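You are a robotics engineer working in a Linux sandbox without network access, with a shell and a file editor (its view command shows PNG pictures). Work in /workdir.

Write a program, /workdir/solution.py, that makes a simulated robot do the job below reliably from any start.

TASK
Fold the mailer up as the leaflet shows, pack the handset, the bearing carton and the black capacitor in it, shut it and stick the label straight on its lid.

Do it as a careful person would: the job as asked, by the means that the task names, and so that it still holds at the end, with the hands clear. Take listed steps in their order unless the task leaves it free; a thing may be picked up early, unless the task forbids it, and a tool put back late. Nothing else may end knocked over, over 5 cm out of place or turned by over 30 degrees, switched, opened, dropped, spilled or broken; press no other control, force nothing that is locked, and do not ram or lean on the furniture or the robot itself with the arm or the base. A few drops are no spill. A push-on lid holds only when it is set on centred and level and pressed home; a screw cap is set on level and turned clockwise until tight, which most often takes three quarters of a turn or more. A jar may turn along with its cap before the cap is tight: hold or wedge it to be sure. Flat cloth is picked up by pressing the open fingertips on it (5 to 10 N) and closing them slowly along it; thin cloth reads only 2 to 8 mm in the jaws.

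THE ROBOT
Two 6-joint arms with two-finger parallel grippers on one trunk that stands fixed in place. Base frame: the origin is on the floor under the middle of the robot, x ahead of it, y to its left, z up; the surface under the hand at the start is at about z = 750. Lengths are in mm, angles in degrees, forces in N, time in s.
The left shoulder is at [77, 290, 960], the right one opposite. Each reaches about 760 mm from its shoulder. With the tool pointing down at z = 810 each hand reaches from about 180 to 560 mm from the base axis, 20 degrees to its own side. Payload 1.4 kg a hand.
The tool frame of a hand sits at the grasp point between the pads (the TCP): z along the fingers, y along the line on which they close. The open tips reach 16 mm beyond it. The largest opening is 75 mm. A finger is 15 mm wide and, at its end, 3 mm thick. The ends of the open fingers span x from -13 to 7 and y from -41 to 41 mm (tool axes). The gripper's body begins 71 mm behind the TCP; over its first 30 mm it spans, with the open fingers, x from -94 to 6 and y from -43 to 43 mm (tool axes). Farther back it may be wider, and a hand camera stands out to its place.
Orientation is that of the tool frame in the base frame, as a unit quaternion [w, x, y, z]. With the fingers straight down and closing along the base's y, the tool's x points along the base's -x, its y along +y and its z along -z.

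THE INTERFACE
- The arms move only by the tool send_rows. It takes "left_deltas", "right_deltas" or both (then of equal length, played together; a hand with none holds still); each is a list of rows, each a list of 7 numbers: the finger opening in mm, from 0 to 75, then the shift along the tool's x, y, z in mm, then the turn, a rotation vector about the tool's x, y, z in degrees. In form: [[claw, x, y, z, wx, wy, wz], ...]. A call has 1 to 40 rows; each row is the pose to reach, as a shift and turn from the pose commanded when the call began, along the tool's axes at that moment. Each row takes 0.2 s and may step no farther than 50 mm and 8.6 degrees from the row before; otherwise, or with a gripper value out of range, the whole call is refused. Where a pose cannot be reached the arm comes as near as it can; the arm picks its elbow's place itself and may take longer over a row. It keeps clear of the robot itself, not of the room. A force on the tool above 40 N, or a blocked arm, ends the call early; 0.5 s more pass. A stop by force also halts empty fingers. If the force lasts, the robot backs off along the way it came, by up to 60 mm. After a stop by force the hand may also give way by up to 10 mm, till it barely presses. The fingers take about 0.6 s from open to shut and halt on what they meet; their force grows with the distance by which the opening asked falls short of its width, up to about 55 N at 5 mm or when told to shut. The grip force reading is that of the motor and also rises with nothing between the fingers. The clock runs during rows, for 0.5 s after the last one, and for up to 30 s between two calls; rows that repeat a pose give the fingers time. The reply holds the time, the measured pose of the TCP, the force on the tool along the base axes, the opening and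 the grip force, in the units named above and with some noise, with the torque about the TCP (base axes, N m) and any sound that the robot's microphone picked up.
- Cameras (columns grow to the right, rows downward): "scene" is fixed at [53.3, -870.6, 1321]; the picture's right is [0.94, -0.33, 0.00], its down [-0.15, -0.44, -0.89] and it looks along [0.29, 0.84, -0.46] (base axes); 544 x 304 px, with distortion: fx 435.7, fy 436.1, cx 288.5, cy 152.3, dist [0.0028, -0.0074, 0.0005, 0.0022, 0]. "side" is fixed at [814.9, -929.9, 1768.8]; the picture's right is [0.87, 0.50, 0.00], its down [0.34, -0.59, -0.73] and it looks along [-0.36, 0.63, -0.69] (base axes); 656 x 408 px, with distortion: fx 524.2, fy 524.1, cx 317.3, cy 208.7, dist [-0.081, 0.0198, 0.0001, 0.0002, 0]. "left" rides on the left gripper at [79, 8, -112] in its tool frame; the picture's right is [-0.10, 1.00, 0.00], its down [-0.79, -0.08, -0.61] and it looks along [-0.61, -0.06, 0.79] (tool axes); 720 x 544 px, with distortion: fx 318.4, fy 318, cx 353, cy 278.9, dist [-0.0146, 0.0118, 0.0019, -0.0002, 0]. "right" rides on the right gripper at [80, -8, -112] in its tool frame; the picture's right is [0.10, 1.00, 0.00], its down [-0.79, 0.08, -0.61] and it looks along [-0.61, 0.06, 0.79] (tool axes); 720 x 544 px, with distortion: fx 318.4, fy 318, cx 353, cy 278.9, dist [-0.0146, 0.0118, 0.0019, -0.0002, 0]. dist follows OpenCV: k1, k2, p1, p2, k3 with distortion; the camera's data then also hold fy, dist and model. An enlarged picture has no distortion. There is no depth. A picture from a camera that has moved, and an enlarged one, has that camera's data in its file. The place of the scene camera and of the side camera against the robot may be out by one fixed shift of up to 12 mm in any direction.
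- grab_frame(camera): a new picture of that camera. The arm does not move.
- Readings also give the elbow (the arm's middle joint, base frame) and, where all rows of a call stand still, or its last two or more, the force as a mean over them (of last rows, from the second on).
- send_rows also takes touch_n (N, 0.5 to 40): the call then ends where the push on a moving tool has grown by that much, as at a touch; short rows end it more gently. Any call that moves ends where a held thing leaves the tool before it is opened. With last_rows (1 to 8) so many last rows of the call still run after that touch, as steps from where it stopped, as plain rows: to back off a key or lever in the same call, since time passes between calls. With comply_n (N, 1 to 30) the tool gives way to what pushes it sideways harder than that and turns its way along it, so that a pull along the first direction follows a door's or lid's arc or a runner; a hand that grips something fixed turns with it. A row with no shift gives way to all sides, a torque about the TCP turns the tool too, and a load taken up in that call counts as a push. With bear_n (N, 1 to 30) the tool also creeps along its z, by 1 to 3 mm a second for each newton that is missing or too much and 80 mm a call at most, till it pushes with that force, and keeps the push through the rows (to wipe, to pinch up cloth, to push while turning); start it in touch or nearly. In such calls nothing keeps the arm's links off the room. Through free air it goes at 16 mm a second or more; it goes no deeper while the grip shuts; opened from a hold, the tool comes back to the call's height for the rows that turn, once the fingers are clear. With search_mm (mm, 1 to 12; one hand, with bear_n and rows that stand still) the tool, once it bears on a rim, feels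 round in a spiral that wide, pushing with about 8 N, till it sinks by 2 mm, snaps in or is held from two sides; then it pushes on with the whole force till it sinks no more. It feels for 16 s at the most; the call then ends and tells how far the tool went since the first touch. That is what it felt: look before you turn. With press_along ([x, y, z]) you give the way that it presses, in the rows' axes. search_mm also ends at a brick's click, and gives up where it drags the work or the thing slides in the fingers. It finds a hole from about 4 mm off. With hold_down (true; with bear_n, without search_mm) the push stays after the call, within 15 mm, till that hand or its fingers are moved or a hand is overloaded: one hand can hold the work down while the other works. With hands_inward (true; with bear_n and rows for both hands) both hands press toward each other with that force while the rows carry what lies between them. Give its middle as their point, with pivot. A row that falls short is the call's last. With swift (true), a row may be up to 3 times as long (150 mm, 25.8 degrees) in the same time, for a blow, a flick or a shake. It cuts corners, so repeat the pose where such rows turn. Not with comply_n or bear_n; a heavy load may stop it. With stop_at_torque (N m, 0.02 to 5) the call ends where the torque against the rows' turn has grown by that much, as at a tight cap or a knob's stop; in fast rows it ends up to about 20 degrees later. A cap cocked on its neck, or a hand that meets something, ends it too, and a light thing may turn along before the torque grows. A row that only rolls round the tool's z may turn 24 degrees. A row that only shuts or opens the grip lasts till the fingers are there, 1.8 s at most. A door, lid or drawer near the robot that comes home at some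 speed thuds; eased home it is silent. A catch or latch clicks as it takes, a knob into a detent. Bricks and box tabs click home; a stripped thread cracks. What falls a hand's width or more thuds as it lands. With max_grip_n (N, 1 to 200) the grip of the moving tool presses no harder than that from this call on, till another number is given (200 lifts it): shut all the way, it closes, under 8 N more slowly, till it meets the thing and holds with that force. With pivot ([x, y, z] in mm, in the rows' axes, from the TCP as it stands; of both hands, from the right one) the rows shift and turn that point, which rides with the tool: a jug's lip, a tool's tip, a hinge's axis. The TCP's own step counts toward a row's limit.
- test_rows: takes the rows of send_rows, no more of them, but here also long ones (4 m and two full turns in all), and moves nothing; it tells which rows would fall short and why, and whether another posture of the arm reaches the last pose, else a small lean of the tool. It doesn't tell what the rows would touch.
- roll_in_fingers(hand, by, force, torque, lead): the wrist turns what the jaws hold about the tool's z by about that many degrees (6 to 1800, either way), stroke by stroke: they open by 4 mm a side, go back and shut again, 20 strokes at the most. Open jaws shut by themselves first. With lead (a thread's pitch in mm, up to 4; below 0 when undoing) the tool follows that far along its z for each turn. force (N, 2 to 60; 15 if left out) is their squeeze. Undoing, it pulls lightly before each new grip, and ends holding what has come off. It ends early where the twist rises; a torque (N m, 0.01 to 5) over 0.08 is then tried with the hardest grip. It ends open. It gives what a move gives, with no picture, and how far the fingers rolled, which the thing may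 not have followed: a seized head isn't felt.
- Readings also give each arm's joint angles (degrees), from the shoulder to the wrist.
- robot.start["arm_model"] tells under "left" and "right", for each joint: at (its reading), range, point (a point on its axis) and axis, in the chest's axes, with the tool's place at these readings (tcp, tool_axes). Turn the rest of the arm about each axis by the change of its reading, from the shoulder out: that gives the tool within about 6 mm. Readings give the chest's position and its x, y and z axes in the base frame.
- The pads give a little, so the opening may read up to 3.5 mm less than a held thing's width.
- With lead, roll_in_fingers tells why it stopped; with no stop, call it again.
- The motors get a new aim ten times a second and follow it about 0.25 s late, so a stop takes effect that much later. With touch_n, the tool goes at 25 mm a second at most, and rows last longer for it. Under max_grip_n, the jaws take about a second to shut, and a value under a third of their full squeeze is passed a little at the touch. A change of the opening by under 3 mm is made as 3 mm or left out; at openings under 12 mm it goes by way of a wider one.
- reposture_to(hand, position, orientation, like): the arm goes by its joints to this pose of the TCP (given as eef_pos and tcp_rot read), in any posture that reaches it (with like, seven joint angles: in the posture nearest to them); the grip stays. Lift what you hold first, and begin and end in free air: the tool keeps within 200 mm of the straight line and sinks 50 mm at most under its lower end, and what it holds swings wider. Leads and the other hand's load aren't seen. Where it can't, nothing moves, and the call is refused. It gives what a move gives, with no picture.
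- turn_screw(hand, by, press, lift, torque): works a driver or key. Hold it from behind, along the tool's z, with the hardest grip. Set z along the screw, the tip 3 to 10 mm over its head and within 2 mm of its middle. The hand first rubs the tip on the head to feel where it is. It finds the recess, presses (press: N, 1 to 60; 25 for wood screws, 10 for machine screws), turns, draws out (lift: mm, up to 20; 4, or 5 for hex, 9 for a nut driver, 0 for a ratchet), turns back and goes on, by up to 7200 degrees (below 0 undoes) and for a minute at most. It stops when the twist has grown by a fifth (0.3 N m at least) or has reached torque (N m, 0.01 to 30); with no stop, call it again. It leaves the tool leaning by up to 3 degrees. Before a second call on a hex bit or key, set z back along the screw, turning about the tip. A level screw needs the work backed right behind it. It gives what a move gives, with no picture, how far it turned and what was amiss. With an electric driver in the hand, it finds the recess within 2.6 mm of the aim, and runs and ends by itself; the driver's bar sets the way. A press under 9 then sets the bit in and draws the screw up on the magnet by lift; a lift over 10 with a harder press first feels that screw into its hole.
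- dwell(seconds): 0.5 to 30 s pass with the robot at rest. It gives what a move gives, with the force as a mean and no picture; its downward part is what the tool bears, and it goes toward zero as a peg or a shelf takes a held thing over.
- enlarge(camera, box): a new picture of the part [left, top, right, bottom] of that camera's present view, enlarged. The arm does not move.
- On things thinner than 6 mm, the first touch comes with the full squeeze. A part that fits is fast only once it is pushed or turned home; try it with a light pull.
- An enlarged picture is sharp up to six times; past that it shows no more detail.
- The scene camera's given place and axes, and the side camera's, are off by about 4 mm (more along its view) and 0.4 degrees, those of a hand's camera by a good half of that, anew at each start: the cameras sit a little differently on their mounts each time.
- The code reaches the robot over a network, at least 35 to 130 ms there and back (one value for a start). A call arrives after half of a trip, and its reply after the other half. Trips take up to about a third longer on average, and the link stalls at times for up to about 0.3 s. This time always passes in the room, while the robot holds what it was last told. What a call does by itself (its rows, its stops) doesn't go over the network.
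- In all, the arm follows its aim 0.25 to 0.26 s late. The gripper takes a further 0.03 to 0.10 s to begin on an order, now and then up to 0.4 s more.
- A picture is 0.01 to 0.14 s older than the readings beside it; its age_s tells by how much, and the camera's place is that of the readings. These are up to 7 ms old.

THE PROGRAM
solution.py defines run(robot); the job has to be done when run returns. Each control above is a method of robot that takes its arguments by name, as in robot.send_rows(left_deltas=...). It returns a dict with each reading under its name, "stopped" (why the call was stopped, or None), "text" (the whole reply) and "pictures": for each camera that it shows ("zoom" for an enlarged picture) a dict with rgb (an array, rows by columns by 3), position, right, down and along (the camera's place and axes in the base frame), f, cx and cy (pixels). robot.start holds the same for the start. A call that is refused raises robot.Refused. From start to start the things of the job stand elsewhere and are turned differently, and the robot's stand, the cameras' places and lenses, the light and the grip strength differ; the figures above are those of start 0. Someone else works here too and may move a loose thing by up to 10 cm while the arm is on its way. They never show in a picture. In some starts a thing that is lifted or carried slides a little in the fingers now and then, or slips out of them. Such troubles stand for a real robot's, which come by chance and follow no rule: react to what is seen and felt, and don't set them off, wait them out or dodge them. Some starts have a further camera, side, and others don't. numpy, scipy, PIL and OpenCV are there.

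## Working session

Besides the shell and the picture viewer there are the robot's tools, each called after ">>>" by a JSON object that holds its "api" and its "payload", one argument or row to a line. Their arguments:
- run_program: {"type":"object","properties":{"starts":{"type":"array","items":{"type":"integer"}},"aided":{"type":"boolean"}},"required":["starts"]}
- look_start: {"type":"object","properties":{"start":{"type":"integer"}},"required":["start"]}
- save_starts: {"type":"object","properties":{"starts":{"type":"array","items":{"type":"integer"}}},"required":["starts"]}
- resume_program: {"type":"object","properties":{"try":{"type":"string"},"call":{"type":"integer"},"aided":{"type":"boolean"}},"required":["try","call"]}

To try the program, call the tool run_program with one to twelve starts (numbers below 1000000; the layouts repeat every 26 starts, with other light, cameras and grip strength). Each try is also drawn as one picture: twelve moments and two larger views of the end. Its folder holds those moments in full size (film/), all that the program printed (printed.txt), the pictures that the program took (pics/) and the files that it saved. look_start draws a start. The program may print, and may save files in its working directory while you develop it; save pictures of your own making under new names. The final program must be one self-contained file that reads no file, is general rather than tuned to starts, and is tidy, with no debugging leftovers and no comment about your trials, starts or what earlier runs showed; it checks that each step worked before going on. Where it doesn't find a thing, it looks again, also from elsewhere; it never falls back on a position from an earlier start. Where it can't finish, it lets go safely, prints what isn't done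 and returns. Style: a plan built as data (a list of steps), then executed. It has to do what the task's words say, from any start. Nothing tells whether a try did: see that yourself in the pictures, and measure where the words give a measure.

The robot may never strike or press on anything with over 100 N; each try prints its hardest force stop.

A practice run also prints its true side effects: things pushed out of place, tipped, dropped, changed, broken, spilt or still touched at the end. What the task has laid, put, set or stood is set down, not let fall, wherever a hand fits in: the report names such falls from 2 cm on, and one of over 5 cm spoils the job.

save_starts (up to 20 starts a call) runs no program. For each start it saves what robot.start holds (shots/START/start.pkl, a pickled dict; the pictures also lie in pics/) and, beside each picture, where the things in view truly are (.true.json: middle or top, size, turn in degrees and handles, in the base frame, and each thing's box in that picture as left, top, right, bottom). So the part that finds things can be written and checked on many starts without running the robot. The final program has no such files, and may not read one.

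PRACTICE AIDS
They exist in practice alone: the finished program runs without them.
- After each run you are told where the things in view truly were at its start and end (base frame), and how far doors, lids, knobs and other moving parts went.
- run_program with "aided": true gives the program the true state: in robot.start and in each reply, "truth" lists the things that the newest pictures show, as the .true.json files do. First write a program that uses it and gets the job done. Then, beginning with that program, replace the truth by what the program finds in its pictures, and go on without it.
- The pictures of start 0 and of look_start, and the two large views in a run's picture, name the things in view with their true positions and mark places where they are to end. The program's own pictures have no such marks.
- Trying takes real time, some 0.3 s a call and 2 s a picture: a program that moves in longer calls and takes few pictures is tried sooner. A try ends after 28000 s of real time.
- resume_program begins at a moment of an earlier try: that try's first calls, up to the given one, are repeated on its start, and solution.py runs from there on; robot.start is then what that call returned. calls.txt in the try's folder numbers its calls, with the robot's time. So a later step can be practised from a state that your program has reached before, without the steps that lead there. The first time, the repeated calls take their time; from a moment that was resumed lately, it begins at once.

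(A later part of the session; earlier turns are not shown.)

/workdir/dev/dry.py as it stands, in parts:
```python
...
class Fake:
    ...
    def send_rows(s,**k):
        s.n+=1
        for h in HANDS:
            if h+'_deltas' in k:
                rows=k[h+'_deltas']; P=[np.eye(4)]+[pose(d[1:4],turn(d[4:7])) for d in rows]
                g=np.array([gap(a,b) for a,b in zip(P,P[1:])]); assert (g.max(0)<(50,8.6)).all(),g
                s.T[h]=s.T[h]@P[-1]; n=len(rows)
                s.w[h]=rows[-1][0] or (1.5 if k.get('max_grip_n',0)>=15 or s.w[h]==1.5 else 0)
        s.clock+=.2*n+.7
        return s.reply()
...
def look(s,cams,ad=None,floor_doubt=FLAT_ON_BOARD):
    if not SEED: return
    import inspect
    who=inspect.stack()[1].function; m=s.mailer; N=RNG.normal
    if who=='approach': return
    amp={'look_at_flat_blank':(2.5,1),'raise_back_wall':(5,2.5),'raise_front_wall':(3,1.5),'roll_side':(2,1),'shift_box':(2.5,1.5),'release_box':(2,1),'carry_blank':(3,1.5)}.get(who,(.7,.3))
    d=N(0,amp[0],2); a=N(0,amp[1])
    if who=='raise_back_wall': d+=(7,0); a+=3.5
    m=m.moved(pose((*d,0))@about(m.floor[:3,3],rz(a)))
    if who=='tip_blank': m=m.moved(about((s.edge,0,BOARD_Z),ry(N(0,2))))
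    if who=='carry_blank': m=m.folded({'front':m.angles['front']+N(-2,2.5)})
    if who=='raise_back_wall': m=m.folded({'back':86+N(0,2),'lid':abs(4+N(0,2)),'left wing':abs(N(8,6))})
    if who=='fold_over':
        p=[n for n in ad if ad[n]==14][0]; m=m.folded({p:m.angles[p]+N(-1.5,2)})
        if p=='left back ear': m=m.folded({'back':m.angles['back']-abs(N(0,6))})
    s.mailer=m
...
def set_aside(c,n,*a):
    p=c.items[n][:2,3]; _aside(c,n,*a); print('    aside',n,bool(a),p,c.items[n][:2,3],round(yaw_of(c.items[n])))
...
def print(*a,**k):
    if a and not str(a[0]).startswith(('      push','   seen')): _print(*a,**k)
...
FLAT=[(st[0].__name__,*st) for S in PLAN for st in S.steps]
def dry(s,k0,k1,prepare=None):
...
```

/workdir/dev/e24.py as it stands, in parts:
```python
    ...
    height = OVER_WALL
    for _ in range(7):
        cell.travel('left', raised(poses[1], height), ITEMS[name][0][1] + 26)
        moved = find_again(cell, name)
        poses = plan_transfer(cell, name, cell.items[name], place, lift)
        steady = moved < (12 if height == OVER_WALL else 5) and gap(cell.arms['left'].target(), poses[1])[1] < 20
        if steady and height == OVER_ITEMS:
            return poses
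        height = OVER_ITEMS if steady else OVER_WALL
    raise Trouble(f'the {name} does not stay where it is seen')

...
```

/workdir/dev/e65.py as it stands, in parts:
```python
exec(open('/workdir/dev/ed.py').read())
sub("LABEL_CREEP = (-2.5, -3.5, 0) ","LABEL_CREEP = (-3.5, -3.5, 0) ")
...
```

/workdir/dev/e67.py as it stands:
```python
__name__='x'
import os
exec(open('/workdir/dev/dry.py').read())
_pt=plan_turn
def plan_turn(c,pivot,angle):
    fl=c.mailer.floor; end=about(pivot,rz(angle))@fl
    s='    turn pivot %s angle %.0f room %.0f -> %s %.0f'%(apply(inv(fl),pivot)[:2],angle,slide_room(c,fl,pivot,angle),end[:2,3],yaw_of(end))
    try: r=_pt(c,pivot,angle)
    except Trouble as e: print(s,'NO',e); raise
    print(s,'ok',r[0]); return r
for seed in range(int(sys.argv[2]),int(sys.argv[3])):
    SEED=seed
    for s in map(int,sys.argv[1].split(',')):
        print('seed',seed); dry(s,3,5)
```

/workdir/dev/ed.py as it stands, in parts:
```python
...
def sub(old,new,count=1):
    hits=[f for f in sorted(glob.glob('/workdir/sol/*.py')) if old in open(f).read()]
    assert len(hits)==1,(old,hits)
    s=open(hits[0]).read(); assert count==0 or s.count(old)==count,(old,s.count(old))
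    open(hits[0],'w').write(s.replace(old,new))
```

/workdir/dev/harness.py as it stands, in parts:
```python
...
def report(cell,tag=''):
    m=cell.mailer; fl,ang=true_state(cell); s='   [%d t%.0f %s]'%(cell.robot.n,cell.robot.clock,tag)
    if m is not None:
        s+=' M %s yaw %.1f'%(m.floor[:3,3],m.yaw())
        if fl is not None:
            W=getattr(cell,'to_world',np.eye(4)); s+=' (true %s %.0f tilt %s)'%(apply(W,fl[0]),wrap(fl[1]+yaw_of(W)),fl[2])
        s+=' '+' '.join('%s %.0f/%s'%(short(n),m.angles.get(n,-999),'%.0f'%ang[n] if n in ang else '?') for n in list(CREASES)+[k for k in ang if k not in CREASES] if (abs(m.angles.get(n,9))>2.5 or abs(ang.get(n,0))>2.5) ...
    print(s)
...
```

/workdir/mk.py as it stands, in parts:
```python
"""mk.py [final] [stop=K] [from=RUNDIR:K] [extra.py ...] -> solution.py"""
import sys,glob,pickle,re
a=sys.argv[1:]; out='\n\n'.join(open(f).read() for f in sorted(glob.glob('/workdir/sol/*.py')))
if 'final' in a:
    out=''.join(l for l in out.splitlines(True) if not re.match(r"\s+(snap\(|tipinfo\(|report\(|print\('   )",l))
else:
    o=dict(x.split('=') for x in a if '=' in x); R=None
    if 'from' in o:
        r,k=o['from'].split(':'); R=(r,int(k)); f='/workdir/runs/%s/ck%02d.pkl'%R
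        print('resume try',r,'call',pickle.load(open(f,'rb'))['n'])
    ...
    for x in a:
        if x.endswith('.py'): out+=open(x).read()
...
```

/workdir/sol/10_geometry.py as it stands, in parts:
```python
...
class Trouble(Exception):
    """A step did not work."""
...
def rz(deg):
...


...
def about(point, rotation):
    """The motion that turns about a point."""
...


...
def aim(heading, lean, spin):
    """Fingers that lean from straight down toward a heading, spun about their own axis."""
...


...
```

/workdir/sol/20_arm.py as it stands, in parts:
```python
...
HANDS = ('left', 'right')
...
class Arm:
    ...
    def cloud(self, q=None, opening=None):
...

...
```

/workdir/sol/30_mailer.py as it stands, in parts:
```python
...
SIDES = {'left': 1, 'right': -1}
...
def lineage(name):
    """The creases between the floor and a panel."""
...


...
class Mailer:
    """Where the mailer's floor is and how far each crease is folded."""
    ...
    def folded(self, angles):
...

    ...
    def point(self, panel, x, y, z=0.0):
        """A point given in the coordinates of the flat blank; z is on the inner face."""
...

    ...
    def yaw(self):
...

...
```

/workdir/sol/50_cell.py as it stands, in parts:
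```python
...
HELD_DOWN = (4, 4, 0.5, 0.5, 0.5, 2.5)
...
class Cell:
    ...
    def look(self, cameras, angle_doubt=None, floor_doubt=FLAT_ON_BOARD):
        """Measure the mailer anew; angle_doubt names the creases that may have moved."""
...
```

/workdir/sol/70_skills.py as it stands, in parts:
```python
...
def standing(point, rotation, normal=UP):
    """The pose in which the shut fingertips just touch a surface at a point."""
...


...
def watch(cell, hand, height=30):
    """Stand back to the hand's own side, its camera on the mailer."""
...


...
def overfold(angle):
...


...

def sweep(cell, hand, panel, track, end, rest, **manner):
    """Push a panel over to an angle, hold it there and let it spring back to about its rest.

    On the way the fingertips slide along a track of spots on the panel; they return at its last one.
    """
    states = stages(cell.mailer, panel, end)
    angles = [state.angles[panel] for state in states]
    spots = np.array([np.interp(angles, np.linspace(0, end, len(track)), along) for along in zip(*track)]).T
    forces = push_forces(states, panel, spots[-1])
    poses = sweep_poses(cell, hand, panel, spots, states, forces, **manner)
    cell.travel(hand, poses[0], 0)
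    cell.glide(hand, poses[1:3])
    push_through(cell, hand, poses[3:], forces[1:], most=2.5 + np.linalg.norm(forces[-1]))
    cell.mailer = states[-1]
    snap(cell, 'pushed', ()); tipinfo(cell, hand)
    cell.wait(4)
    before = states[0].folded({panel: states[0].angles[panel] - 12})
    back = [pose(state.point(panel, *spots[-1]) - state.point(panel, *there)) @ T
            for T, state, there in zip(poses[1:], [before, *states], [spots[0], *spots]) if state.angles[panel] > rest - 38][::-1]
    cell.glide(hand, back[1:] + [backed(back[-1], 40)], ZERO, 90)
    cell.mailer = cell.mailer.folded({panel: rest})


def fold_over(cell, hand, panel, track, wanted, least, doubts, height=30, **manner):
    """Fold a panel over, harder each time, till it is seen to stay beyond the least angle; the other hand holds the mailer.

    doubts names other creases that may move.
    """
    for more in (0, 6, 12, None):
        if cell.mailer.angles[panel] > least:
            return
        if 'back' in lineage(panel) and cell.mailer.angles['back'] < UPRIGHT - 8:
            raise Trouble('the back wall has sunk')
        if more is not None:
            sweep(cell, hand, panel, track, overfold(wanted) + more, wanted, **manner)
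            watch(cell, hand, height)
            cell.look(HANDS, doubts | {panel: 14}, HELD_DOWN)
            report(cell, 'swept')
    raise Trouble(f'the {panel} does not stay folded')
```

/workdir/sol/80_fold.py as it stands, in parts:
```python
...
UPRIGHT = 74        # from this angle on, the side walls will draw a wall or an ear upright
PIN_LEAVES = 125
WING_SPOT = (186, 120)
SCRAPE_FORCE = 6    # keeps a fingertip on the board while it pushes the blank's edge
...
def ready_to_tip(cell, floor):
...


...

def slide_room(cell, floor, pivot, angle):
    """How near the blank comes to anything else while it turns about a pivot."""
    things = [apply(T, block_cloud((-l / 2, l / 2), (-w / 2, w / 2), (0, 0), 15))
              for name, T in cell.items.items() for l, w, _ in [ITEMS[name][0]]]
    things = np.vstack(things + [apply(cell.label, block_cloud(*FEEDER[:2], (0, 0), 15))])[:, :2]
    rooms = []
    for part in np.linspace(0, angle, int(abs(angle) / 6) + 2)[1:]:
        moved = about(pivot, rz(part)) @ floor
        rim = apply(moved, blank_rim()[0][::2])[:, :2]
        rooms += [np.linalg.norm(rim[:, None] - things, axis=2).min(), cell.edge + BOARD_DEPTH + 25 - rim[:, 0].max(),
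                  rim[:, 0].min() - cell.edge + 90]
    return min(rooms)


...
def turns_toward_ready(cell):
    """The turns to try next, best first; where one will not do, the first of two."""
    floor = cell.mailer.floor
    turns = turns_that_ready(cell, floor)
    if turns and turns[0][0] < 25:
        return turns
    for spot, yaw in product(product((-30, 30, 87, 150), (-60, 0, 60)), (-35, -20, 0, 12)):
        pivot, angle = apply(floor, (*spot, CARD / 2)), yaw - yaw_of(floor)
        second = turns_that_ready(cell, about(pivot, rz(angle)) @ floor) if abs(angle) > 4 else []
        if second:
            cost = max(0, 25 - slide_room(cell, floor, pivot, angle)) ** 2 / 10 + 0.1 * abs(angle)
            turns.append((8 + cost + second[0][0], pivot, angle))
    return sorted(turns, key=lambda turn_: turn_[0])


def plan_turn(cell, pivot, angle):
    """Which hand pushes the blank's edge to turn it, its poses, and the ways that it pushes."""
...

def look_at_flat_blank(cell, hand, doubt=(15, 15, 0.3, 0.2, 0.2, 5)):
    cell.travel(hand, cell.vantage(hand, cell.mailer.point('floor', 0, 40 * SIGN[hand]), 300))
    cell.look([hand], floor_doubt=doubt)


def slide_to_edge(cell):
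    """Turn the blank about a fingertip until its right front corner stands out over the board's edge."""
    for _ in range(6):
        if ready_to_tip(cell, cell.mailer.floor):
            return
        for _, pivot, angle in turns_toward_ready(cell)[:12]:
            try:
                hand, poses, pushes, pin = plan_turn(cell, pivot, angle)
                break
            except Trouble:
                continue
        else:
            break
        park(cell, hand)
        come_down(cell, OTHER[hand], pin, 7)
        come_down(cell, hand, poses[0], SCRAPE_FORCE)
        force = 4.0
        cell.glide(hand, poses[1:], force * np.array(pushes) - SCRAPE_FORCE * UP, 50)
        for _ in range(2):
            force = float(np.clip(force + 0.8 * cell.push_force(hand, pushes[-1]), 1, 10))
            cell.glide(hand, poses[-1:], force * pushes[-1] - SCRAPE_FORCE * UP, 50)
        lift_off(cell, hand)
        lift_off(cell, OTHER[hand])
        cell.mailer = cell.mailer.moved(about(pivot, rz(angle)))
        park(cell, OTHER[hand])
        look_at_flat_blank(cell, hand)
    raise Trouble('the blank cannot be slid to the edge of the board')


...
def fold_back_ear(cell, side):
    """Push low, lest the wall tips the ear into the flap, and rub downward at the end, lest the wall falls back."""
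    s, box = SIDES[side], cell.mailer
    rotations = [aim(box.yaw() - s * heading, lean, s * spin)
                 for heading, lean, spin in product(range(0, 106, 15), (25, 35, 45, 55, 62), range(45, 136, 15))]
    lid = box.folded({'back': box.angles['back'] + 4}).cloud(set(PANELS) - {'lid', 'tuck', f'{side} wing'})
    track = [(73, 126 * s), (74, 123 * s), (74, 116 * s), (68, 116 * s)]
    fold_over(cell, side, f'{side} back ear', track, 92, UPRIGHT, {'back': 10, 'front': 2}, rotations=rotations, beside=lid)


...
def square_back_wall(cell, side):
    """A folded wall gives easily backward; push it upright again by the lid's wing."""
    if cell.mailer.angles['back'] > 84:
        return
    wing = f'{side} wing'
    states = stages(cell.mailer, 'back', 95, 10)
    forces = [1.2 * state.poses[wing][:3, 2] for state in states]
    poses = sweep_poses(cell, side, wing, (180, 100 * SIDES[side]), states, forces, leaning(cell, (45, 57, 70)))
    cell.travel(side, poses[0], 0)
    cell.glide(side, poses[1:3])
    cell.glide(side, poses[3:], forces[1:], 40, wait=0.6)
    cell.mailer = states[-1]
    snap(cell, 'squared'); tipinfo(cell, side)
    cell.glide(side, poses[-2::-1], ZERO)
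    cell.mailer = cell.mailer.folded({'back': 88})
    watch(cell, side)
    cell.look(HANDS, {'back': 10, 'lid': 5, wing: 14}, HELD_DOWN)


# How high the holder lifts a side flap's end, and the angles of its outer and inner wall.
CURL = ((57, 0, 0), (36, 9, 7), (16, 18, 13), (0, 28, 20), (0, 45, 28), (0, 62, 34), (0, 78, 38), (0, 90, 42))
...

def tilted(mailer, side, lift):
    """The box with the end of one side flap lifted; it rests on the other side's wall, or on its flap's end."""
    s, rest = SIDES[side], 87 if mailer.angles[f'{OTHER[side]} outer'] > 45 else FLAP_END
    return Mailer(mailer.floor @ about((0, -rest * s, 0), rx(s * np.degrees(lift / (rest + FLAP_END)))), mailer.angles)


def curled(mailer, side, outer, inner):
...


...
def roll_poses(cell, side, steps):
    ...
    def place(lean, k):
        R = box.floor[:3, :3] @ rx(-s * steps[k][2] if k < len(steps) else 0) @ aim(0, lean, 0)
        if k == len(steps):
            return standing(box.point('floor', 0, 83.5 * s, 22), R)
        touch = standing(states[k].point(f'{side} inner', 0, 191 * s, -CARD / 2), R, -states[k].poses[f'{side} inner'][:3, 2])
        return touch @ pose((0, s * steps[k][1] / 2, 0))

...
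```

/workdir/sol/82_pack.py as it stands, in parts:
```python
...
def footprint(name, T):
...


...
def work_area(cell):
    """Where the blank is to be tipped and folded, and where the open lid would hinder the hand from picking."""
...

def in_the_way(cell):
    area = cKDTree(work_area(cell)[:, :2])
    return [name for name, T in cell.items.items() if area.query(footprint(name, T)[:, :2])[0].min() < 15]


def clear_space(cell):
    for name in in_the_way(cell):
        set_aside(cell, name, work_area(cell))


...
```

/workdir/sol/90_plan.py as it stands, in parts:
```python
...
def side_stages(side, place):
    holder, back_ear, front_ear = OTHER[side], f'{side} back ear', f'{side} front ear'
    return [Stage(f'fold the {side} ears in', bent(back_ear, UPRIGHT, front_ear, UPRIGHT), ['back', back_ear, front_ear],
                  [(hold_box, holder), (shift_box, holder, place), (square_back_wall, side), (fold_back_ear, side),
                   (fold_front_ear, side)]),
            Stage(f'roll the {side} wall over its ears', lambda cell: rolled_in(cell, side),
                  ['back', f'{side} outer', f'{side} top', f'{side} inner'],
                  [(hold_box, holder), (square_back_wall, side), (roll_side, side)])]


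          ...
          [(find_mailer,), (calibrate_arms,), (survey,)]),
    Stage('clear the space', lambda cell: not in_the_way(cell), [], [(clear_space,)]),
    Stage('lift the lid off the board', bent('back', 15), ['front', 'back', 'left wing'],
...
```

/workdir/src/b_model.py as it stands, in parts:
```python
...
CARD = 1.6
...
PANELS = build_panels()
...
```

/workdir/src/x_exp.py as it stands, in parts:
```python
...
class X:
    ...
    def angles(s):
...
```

```bash
cd /workdir; cat dev/ed.py; grep -n "fold_over\|sweep(" sol/*.py; cat > dev/e76.py <<'E'
exec(open('/workdir/dev/ed.py').read())
sub('''def sweep(cell, hand, panel, track, end, rest, **manner):
    """Push a panel over to an angle, hold it there and let it spring back to about its rest.

    On the way the fingertips slide along a track of spots on the panel; they return at its last one.
    """''','''def sweep(cell, hand, panel, track, end, rest, doubts, height=30, **manner):
    """Push a panel over to an angle, hold it there, let it spring back to about its rest and look at it.

    On the way the fingertips slide along a track of spots on the panel; they return at its last one.
    doubts names other creases that may move.
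    """''')
sub('''    cell.mailer = cell.mailer.folded({panel: rest})
''','''    cell.mailer = cell.mailer.folded({panel: rest})
    watch(cell, hand, height)
    cell.look(HANDS, doubts | {panel: 14}, HELD_DOWN)
    report(cell, 'swept')
''')
sub('''till it is seen to stay beyond the least angle; the other hand holds the mailer.

    doubts names other creases that may move.
    """''','''till it is seen to stay beyond the least angle; the other hand holds the mailer."""''')
sub('''        if 'back' in lineage(panel) and cell.mailer.angles['back'] < UPRIGHT - 8:
            raise Trouble('the back wall has sunk')
''','')
sub('''wanted, **manner)
            watch(cell, hand, height)
            cell.look(HANDS, doubts | {panel: 14}, HELD_DOWN)
            report(cell, 'swept')
''','''wanted, doubts, height, **manner)
''')
sub('''    s, box = SIDES[side], cell.mailer
    rotations = [aim(box.yaw() - s * heading, lean, s * spin)
                 for heading, lean, spin in product(range(0, 106, 15), (25, 35, 45, 55, 62), range(45, 136, 15))]
    lid = box.folded({'back': box.angles['back'] + 4}).cloud(set(PANELS) - {'lid', 'tuck', f'{side} wing'})
    track = [(73, 126 * s), (74, 123 * s), (74, 116 * s), (68, 116 * s)]
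    fold_over(cell, side, f'{side} back ear', track, 92, UPRIGHT, {'back': 10, 'front': 2}, rotations=rotations, beside=lid)
''','''    s, ear = SIDES[side], f'{side} back ear'
    rotations = [aim(cell.mailer.yaw() - s * heading, lean, s * spin)
                 for heading, lean, spin in product(range(0, 106, 15), (25, 35, 45, 55, 62), range(45, 136, 15))]
    track = [(73, 126 * s), (74, 123 * s), (74, 116 * s), (68, 116 * s)]
    for wanted in EAR_FOLDS:
        if cell.mailer.angles[ear] > EAR_IN:
            return
        square_back_wall(cell, side)
        lid = cell.mailer.folded({'back': cell.mailer.angles['back'] + 4}).cloud(set(PANELS) - {'lid', 'tuck', f'{side} wing'})
        sweep(cell, side, ear, track, overfold(wanted), wanted, {'back': 10, 'front': 2}, rotations=rotations, beside=lid)
''')
sub('''PIN_LEAVES = 125
''','''EAR_FOLDS = (92, 94, 96)
EAR_IN = 85         # the rising flap lifts a back ear that stands farther out, and the side wall cannot close over it
PIN_LEAVES = 125
''')
sub('''    cell.look(HANDS, {'back': 10, 'lid': 5, wing: 14}, HELD_DOWN)
''','''    cell.look(HANDS, {'back': 10, 'lid': 5, wing: 14}, HELD_DOWN)
    if cell.mailer.angles['back'] < UPRIGHT:
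        raise Trouble('the back wall does not stay up')
''')
sub('''[(hold_box, holder), (shift_box, holder, place), (square_back_wall, side), (fold_back_ear, side),
                   (fold_front_ear, side)]),''','''[(hold_box, holder), (shift_box, holder, place), (fold_back_ear, side), (fold_front_ear, side)]),''')
# rolling hand
sub('''    s, box = SIDES[side], cell.mailer
    states = [curled(box, side, 90, inner)''','''    s, box = SIDES[side], cell.mailer.folded({'back': min(cell.mailer.angles['back'], BRUSHED_BACK)})
    states = [curled(box, side, 90, inner)''')
sub('''        touch = standing(states[k].point(f'{side} inner', 0, 191 * s, -CARD / 2), R, -states[k].poses[f'{side} inner'][:3, 2])
''','''        off_lid = np.interp(steps[k][0], (92, 180), (10, 0))
        touch = standing(states[k].point(f'{side} inner', -off_lid, 191 * s, -CARD / 2), R, -states[k].poses[f'{side} inner'][:3, 2])
''')
sub('''

def tilted(mailer''','''BRUSHED_BACK = 87   # the rolling flap's edge pushes the lid back till the back wall stands so


def tilted(mailer''')
# turning the blank
sub('''def slide_room(cell, floor, pivot, angle):''','''def turning(floor, pivot, angle):
    """The places that the blank passes while it turns about a pivot."""
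    return [about(pivot, rz(part)) @ floor for part in np.linspace(0, angle, int(abs(angle) / 6) + 2)[1:]]


def slide_room(cell, floor, pivot, angle):''')
sub('''    for part in np.linspace(0, angle, int(abs(angle) / 6) + 2)[1:]:
        moved = about(pivot, rz(part)) @ floor
''','''    for moved in turning(floor, pivot, angle):
''')
sub('''    """The turns to try next, best first; where one will not do, the first of two."""''','''    """The turns to try next, best first; where no single one is good, also the first of two."""''')
sub('''    if turns and turns[0][0] < 25:
        return turns
''','''    while turns and turns[0][0] < 25:
        yield turns.pop(0)
''')
sub('''            turns.append((8 + cost + second[0][0], pivot, angle))
    return sorted(turns, key=lambda turn_: turn_[0])
''','''            turns.append((8 + cost + second[0][0], pivot, angle))
    yield from sorted(turns, key=lambda turn_: turn_[0])[:16]
''')
sub('''def look_at_flat_blank(''','''def next_turn(cell):
    """The best turn that the hands can make: its pivot, its angle and how they make it."""
    for _, pivot, angle in turns_toward_ready(cell):
        with suppress(Trouble):
            return pivot, angle, plan_turn(cell, pivot, angle)
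    raise Trouble('the blank cannot be turned')


def look_at_flat_blank(''')
sub('''    for _ in range(6):
        if ready_to_tip(cell, cell.mailer.floor):
            return
        for _, pivot, angle in turns_toward_ready(cell)[:12]:
            try:
                hand, poses, pushes, pin = plan_turn(cell, pivot, angle)
                break
            except Trouble:
                continue
        else:
            break
''','''    for _ in range(7):
        if ready_to_tip(cell, cell.mailer.floor):
            return
        pivot, angle, (hand, poses, pushes, pin) = next_turn(cell)
        swept = np.vstack([Mailer(floor).cloud() for floor in turning(cell.mailer.floor, pivot, angle)])
        if hindering := in_the_way(cell, swept):
            set_aside(cell, hindering[0], np.vstack([swept, work_area(cell)]))
            continue
''')
sub('''def in_the_way(cell):
    area = cKDTree(work_area(cell)[:, :2])
    return [name for name, T in cell.items.items() if area.query(footprint(name, T)[:, :2])[0].min() < 15]
''','''def in_the_way(cell, area):
    spots = cKDTree(area[:, :2])
    return [name for name, T in cell.items.items() if spots.query(footprint(name, T)[:, :2])[0].min() < 15]
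''')
sub('for name in in_the_way(cell):','for name in in_the_way(cell, work_area(cell)):')
sub('not in_the_way(cell), []','not in_the_way(cell, work_area(cell)), []')
E
python3 dev/e76.py; sync; grep -n -B3 -A3 "^BRUSHED" sol/80_fold.py; grep -n "fold_over" -A2 sol/84_shut.py
```

```text
import glob
def sub(old,new,count=1):
    hits=[f for f in sorted(glob.glob('/workdir/sol/*.py')) if old in open(f).read()]
    assert len(hits)==1,(old,hits)
    s=open(hits[0]).read(); assert count==0 or s.count(old)==count,(old,s.count(old))
    open(hits[0],'w').write(s.replace(old,new))
sol/70_skills.py:239:def sweep(cell, hand, panel, track, end, rest, **manner):
sol/70_skills.py:262:def fold_over(cell, hand, panel, track, wanted, least, doubts, height=30, **manner):
sol/70_skills.py:273:            sweep(cell, hand, panel, track, overfold(wanted) + more, wanted, **manner)
sol/80_fold.py:384:    fold_over(cell, 'right', 'front', [(-107, 62), (-98, 62)], 87, UPRIGHT, {'back': 3, 'left front ear': 10, 'right front ear': 10})
sol/80_fold.py:431:    fold_over(cell, side, f'{side} back ear', track, 92, UPRIGHT, {'back': 10, 'front': 2}, rotations=rotations, beside=lid)
sol/80_fold.py:435:    fold_over(cell, side, f'{side} front ear', [(-73, 120 * SIDES[side])], 88, UPRIGHT, {'back': 3, 'front': 2})
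sol/84_shut.py:34:    fold_over(cell, hand, flap, *FLAPS[flap], LID_PARTS, 110, rotations=leaning(cell, FLAP_LEANS))
478-ROLL_AGAIN = ((98, 56, 16), *ROLL[-3:])
479-FLAP_END = 212
480-FRONT_HELD = 87     # the side wall's top catches on a front wall that leans in, and on its ear if it leans far out
481:BRUSHED_BACK = 87   # the rolling flap's edge pushes the lid back till the back wall stands so
482-
483-
484-def tilted(mailer, side, lift):
34:    fold_over(cell, hand, flap, *FLAPS[flap], LID_PARTS, 110, rotations=leaning(cell, FLAP_LEANS))
35-
36-
```

```bash
cd /workdir; sed -i "s/if who=='fold_over':/if who=='sweep':/" dev/dry.py; cat > dev/e77.py <<'E'
__name__='x'
import os
exec(open('/workdir/dev/dry.py').read())
EAR_FOLDS=(80,94,96)
print([(k,f[0]) for k,f in enumerate(FLAT)][:32])
for s in map(int,sys.argv[1:]): dry(s,3,28)
E
(SEED=1 timeout 280 python3 dev/e77.py 7 0 9 > dev/A.txt 2>&1 &) ; timeout 280 python3 dev/e67.py 12 4 5; timeout 200 python3 dev/e67.py 12,23 9 13 | cut -c1-120; sleep 20; cat dev/A.txt
```

```text
seed 4
    aside handset True [482. 153.] [515. 235.] 90
    aside black capacitor True [294.  61.] [410. 250.] 90
    turn pivot [185.   0.] angle 66 room 19 -> [ 339.9 -233.3] -5 NO no edge of the blank can be pushed
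    turn pivot [ 30. -60.] angle 36 room 21 -> [426.7 -57.7] -35 ok right
    turn pivot [   0. -198.] angle 26 room 25 -> [344.2 -21.4] -9 ok left
12 ok t125 cpu 10 refusals 0 [341.  -19.8 762.8] -9
seed 9
    aside handset True [482. 153.] [410. 235.] 0
    aside black capacitor True [294.  61.] [515. 220.] 90
    turn pivot [ 87. -60.] angle 36 room 39 -> [404.2 -66.1] -35 ok right
    turn pivot [  -0. -160.] angle 25 room 43 -> [344.  -42.6] -11 ok left
12 ok t123 cpu 11 refusals 0 [340.8 -41.8 762.8] -12
seed 9
    turn pivot [87.  0.] angle -53 room 13 -> [410.6  -5.2] 12 ok right
    turn pivot [  0. 198.] angle -20 room 29 -> [343.3  -5.4] -10 ok right
23 ok t86 cpu 7 refusals 0 [343.2  -5.6 762.8] -9
seed 10
    aside handset True [482. 153.] [410. 235.] 0
    aside black capacitor True [294.  61.] [515. 235.] 90
    turn pivot [  87. -105.] angle 54 room 38 -> [350.1 -68.3] -17 ok right
12 ok t93 cpu 5 refusals 0 [349.1 -69.5 762.8] -16
seed 10
    turn pivot [87.  0.] angle -53 room 12 -> [408.7  -5.4] 12 ok right
    turn pivot [  0. 160.] angle -23 room 30 -> [345.4  -5.9] -11 ok right
23 ok t84 cpu 6 refusals 0 [348.2  -3.1 762.8] -11
seed 11
    aside handset True [482. 153.] [410. 235.] 0
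    aside black capacitor True [294.  61.] [515. 220.] 90
    turn pivot [185.   0.] angle 56 room 24 -> [ 350.2 -198.7] -15 ok left
12 ok t99 cpu 5 refusals 0 [ 348.7 -199.9  762.8] -15
seed 11
    turn pivot [87. -0.] angle -53 room 5 -> [416.8   0.8] 12 ok right
    turn pivot [  0. 198.] angle -22 room 25 -> [341.2  -1.4] -10 ok right
23 ok t86 cpu 6 refusals 0 [339.   -2.2 762.8] -9
seed 12
    aside handset True [482. 153.] [410. 235.] 0
    aside black capacitor True [294.  61.] [515. 235.] 90
    turn pivot [185.   0.] angle 64 room 25 -> [ 339.4 -221.6] -7 ok left
12 ok t100 cpu 6 refusals 0 [ 344.  -218.9  762.8] -7
seed 12
    turn pivot [87.  0.] angle -53 room 8 -> [417.   -9.8] 12 ok right
    turn pivot [  0. 198.] angle -21 room 25 -> [344.1 -10.8] -9 ok right
23 ok t86 cpu 8 refusals 0 [340.8 -13.2 762.8] -8
[(0, 'find_mailer'), (1, 'calibrate_arms'), (2, 'survey'), (3, 'clear_space'), (4, 'slide_to_edge'), (5, 'clear_space'), (6, 'tip_blank'), (7, 'take_wing'), (8, 'bend_front_wall'), (9, 'carry_blank'), (10, 'bend_back_wall'), (11, 'retake_wing'), (12, 'raise_back_wall'), (13, 'raise_front_wall'), (14, 'hold_box'), (15, 'shift_box'), (16, 'fold_back_ear'), (17, 'fold_front_ear'), (18, 'hold_box'), (19, 'square_back_wall'), (20, 'roll_side'), (21, 'release_box'), (22, 'hold_box'), (23, 'shift_box'), (24, 'fold_back_ear'), (25, 'fold_front_ear'), (26, 'hold_box'), (27, 'square_back_wall'), (28, 'roll_side'), (29, 'hold_box'), (30, 'shift_box'), (31, 'release_box')]
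    aside handset True [429. 160.] [320. 265.] 90
7 FAILED 20 roll_side the left fingers miss the wall ['roll_side', 'seat_tabs'] [422.5 -38.3] -3
0 FAILED 20 roll_side the left fingers miss the wall ['roll_side', 'seat_tabs'] [424.7 -46.2] 2
```

```bash
cd /workdir; sed -i "s/s.w\[h\]=rows\[-1\]\[0\] or (1.5 if/s.w[h]=rows[-1][0] or (6 if k.get('max_grip_n')==15 else 1.5 if/" dev/dry.py; echo "EAR_FOLDS=(82,94,96)" > dev/weak.py; python3 mk.py stop=29 tries=3 dev/weak.py; sync; (SEED=1 timeout 500 python3 dev/e77.py 7 0 9 > dev/A.txt 2>&1 &)
```

```text
(no output)
```

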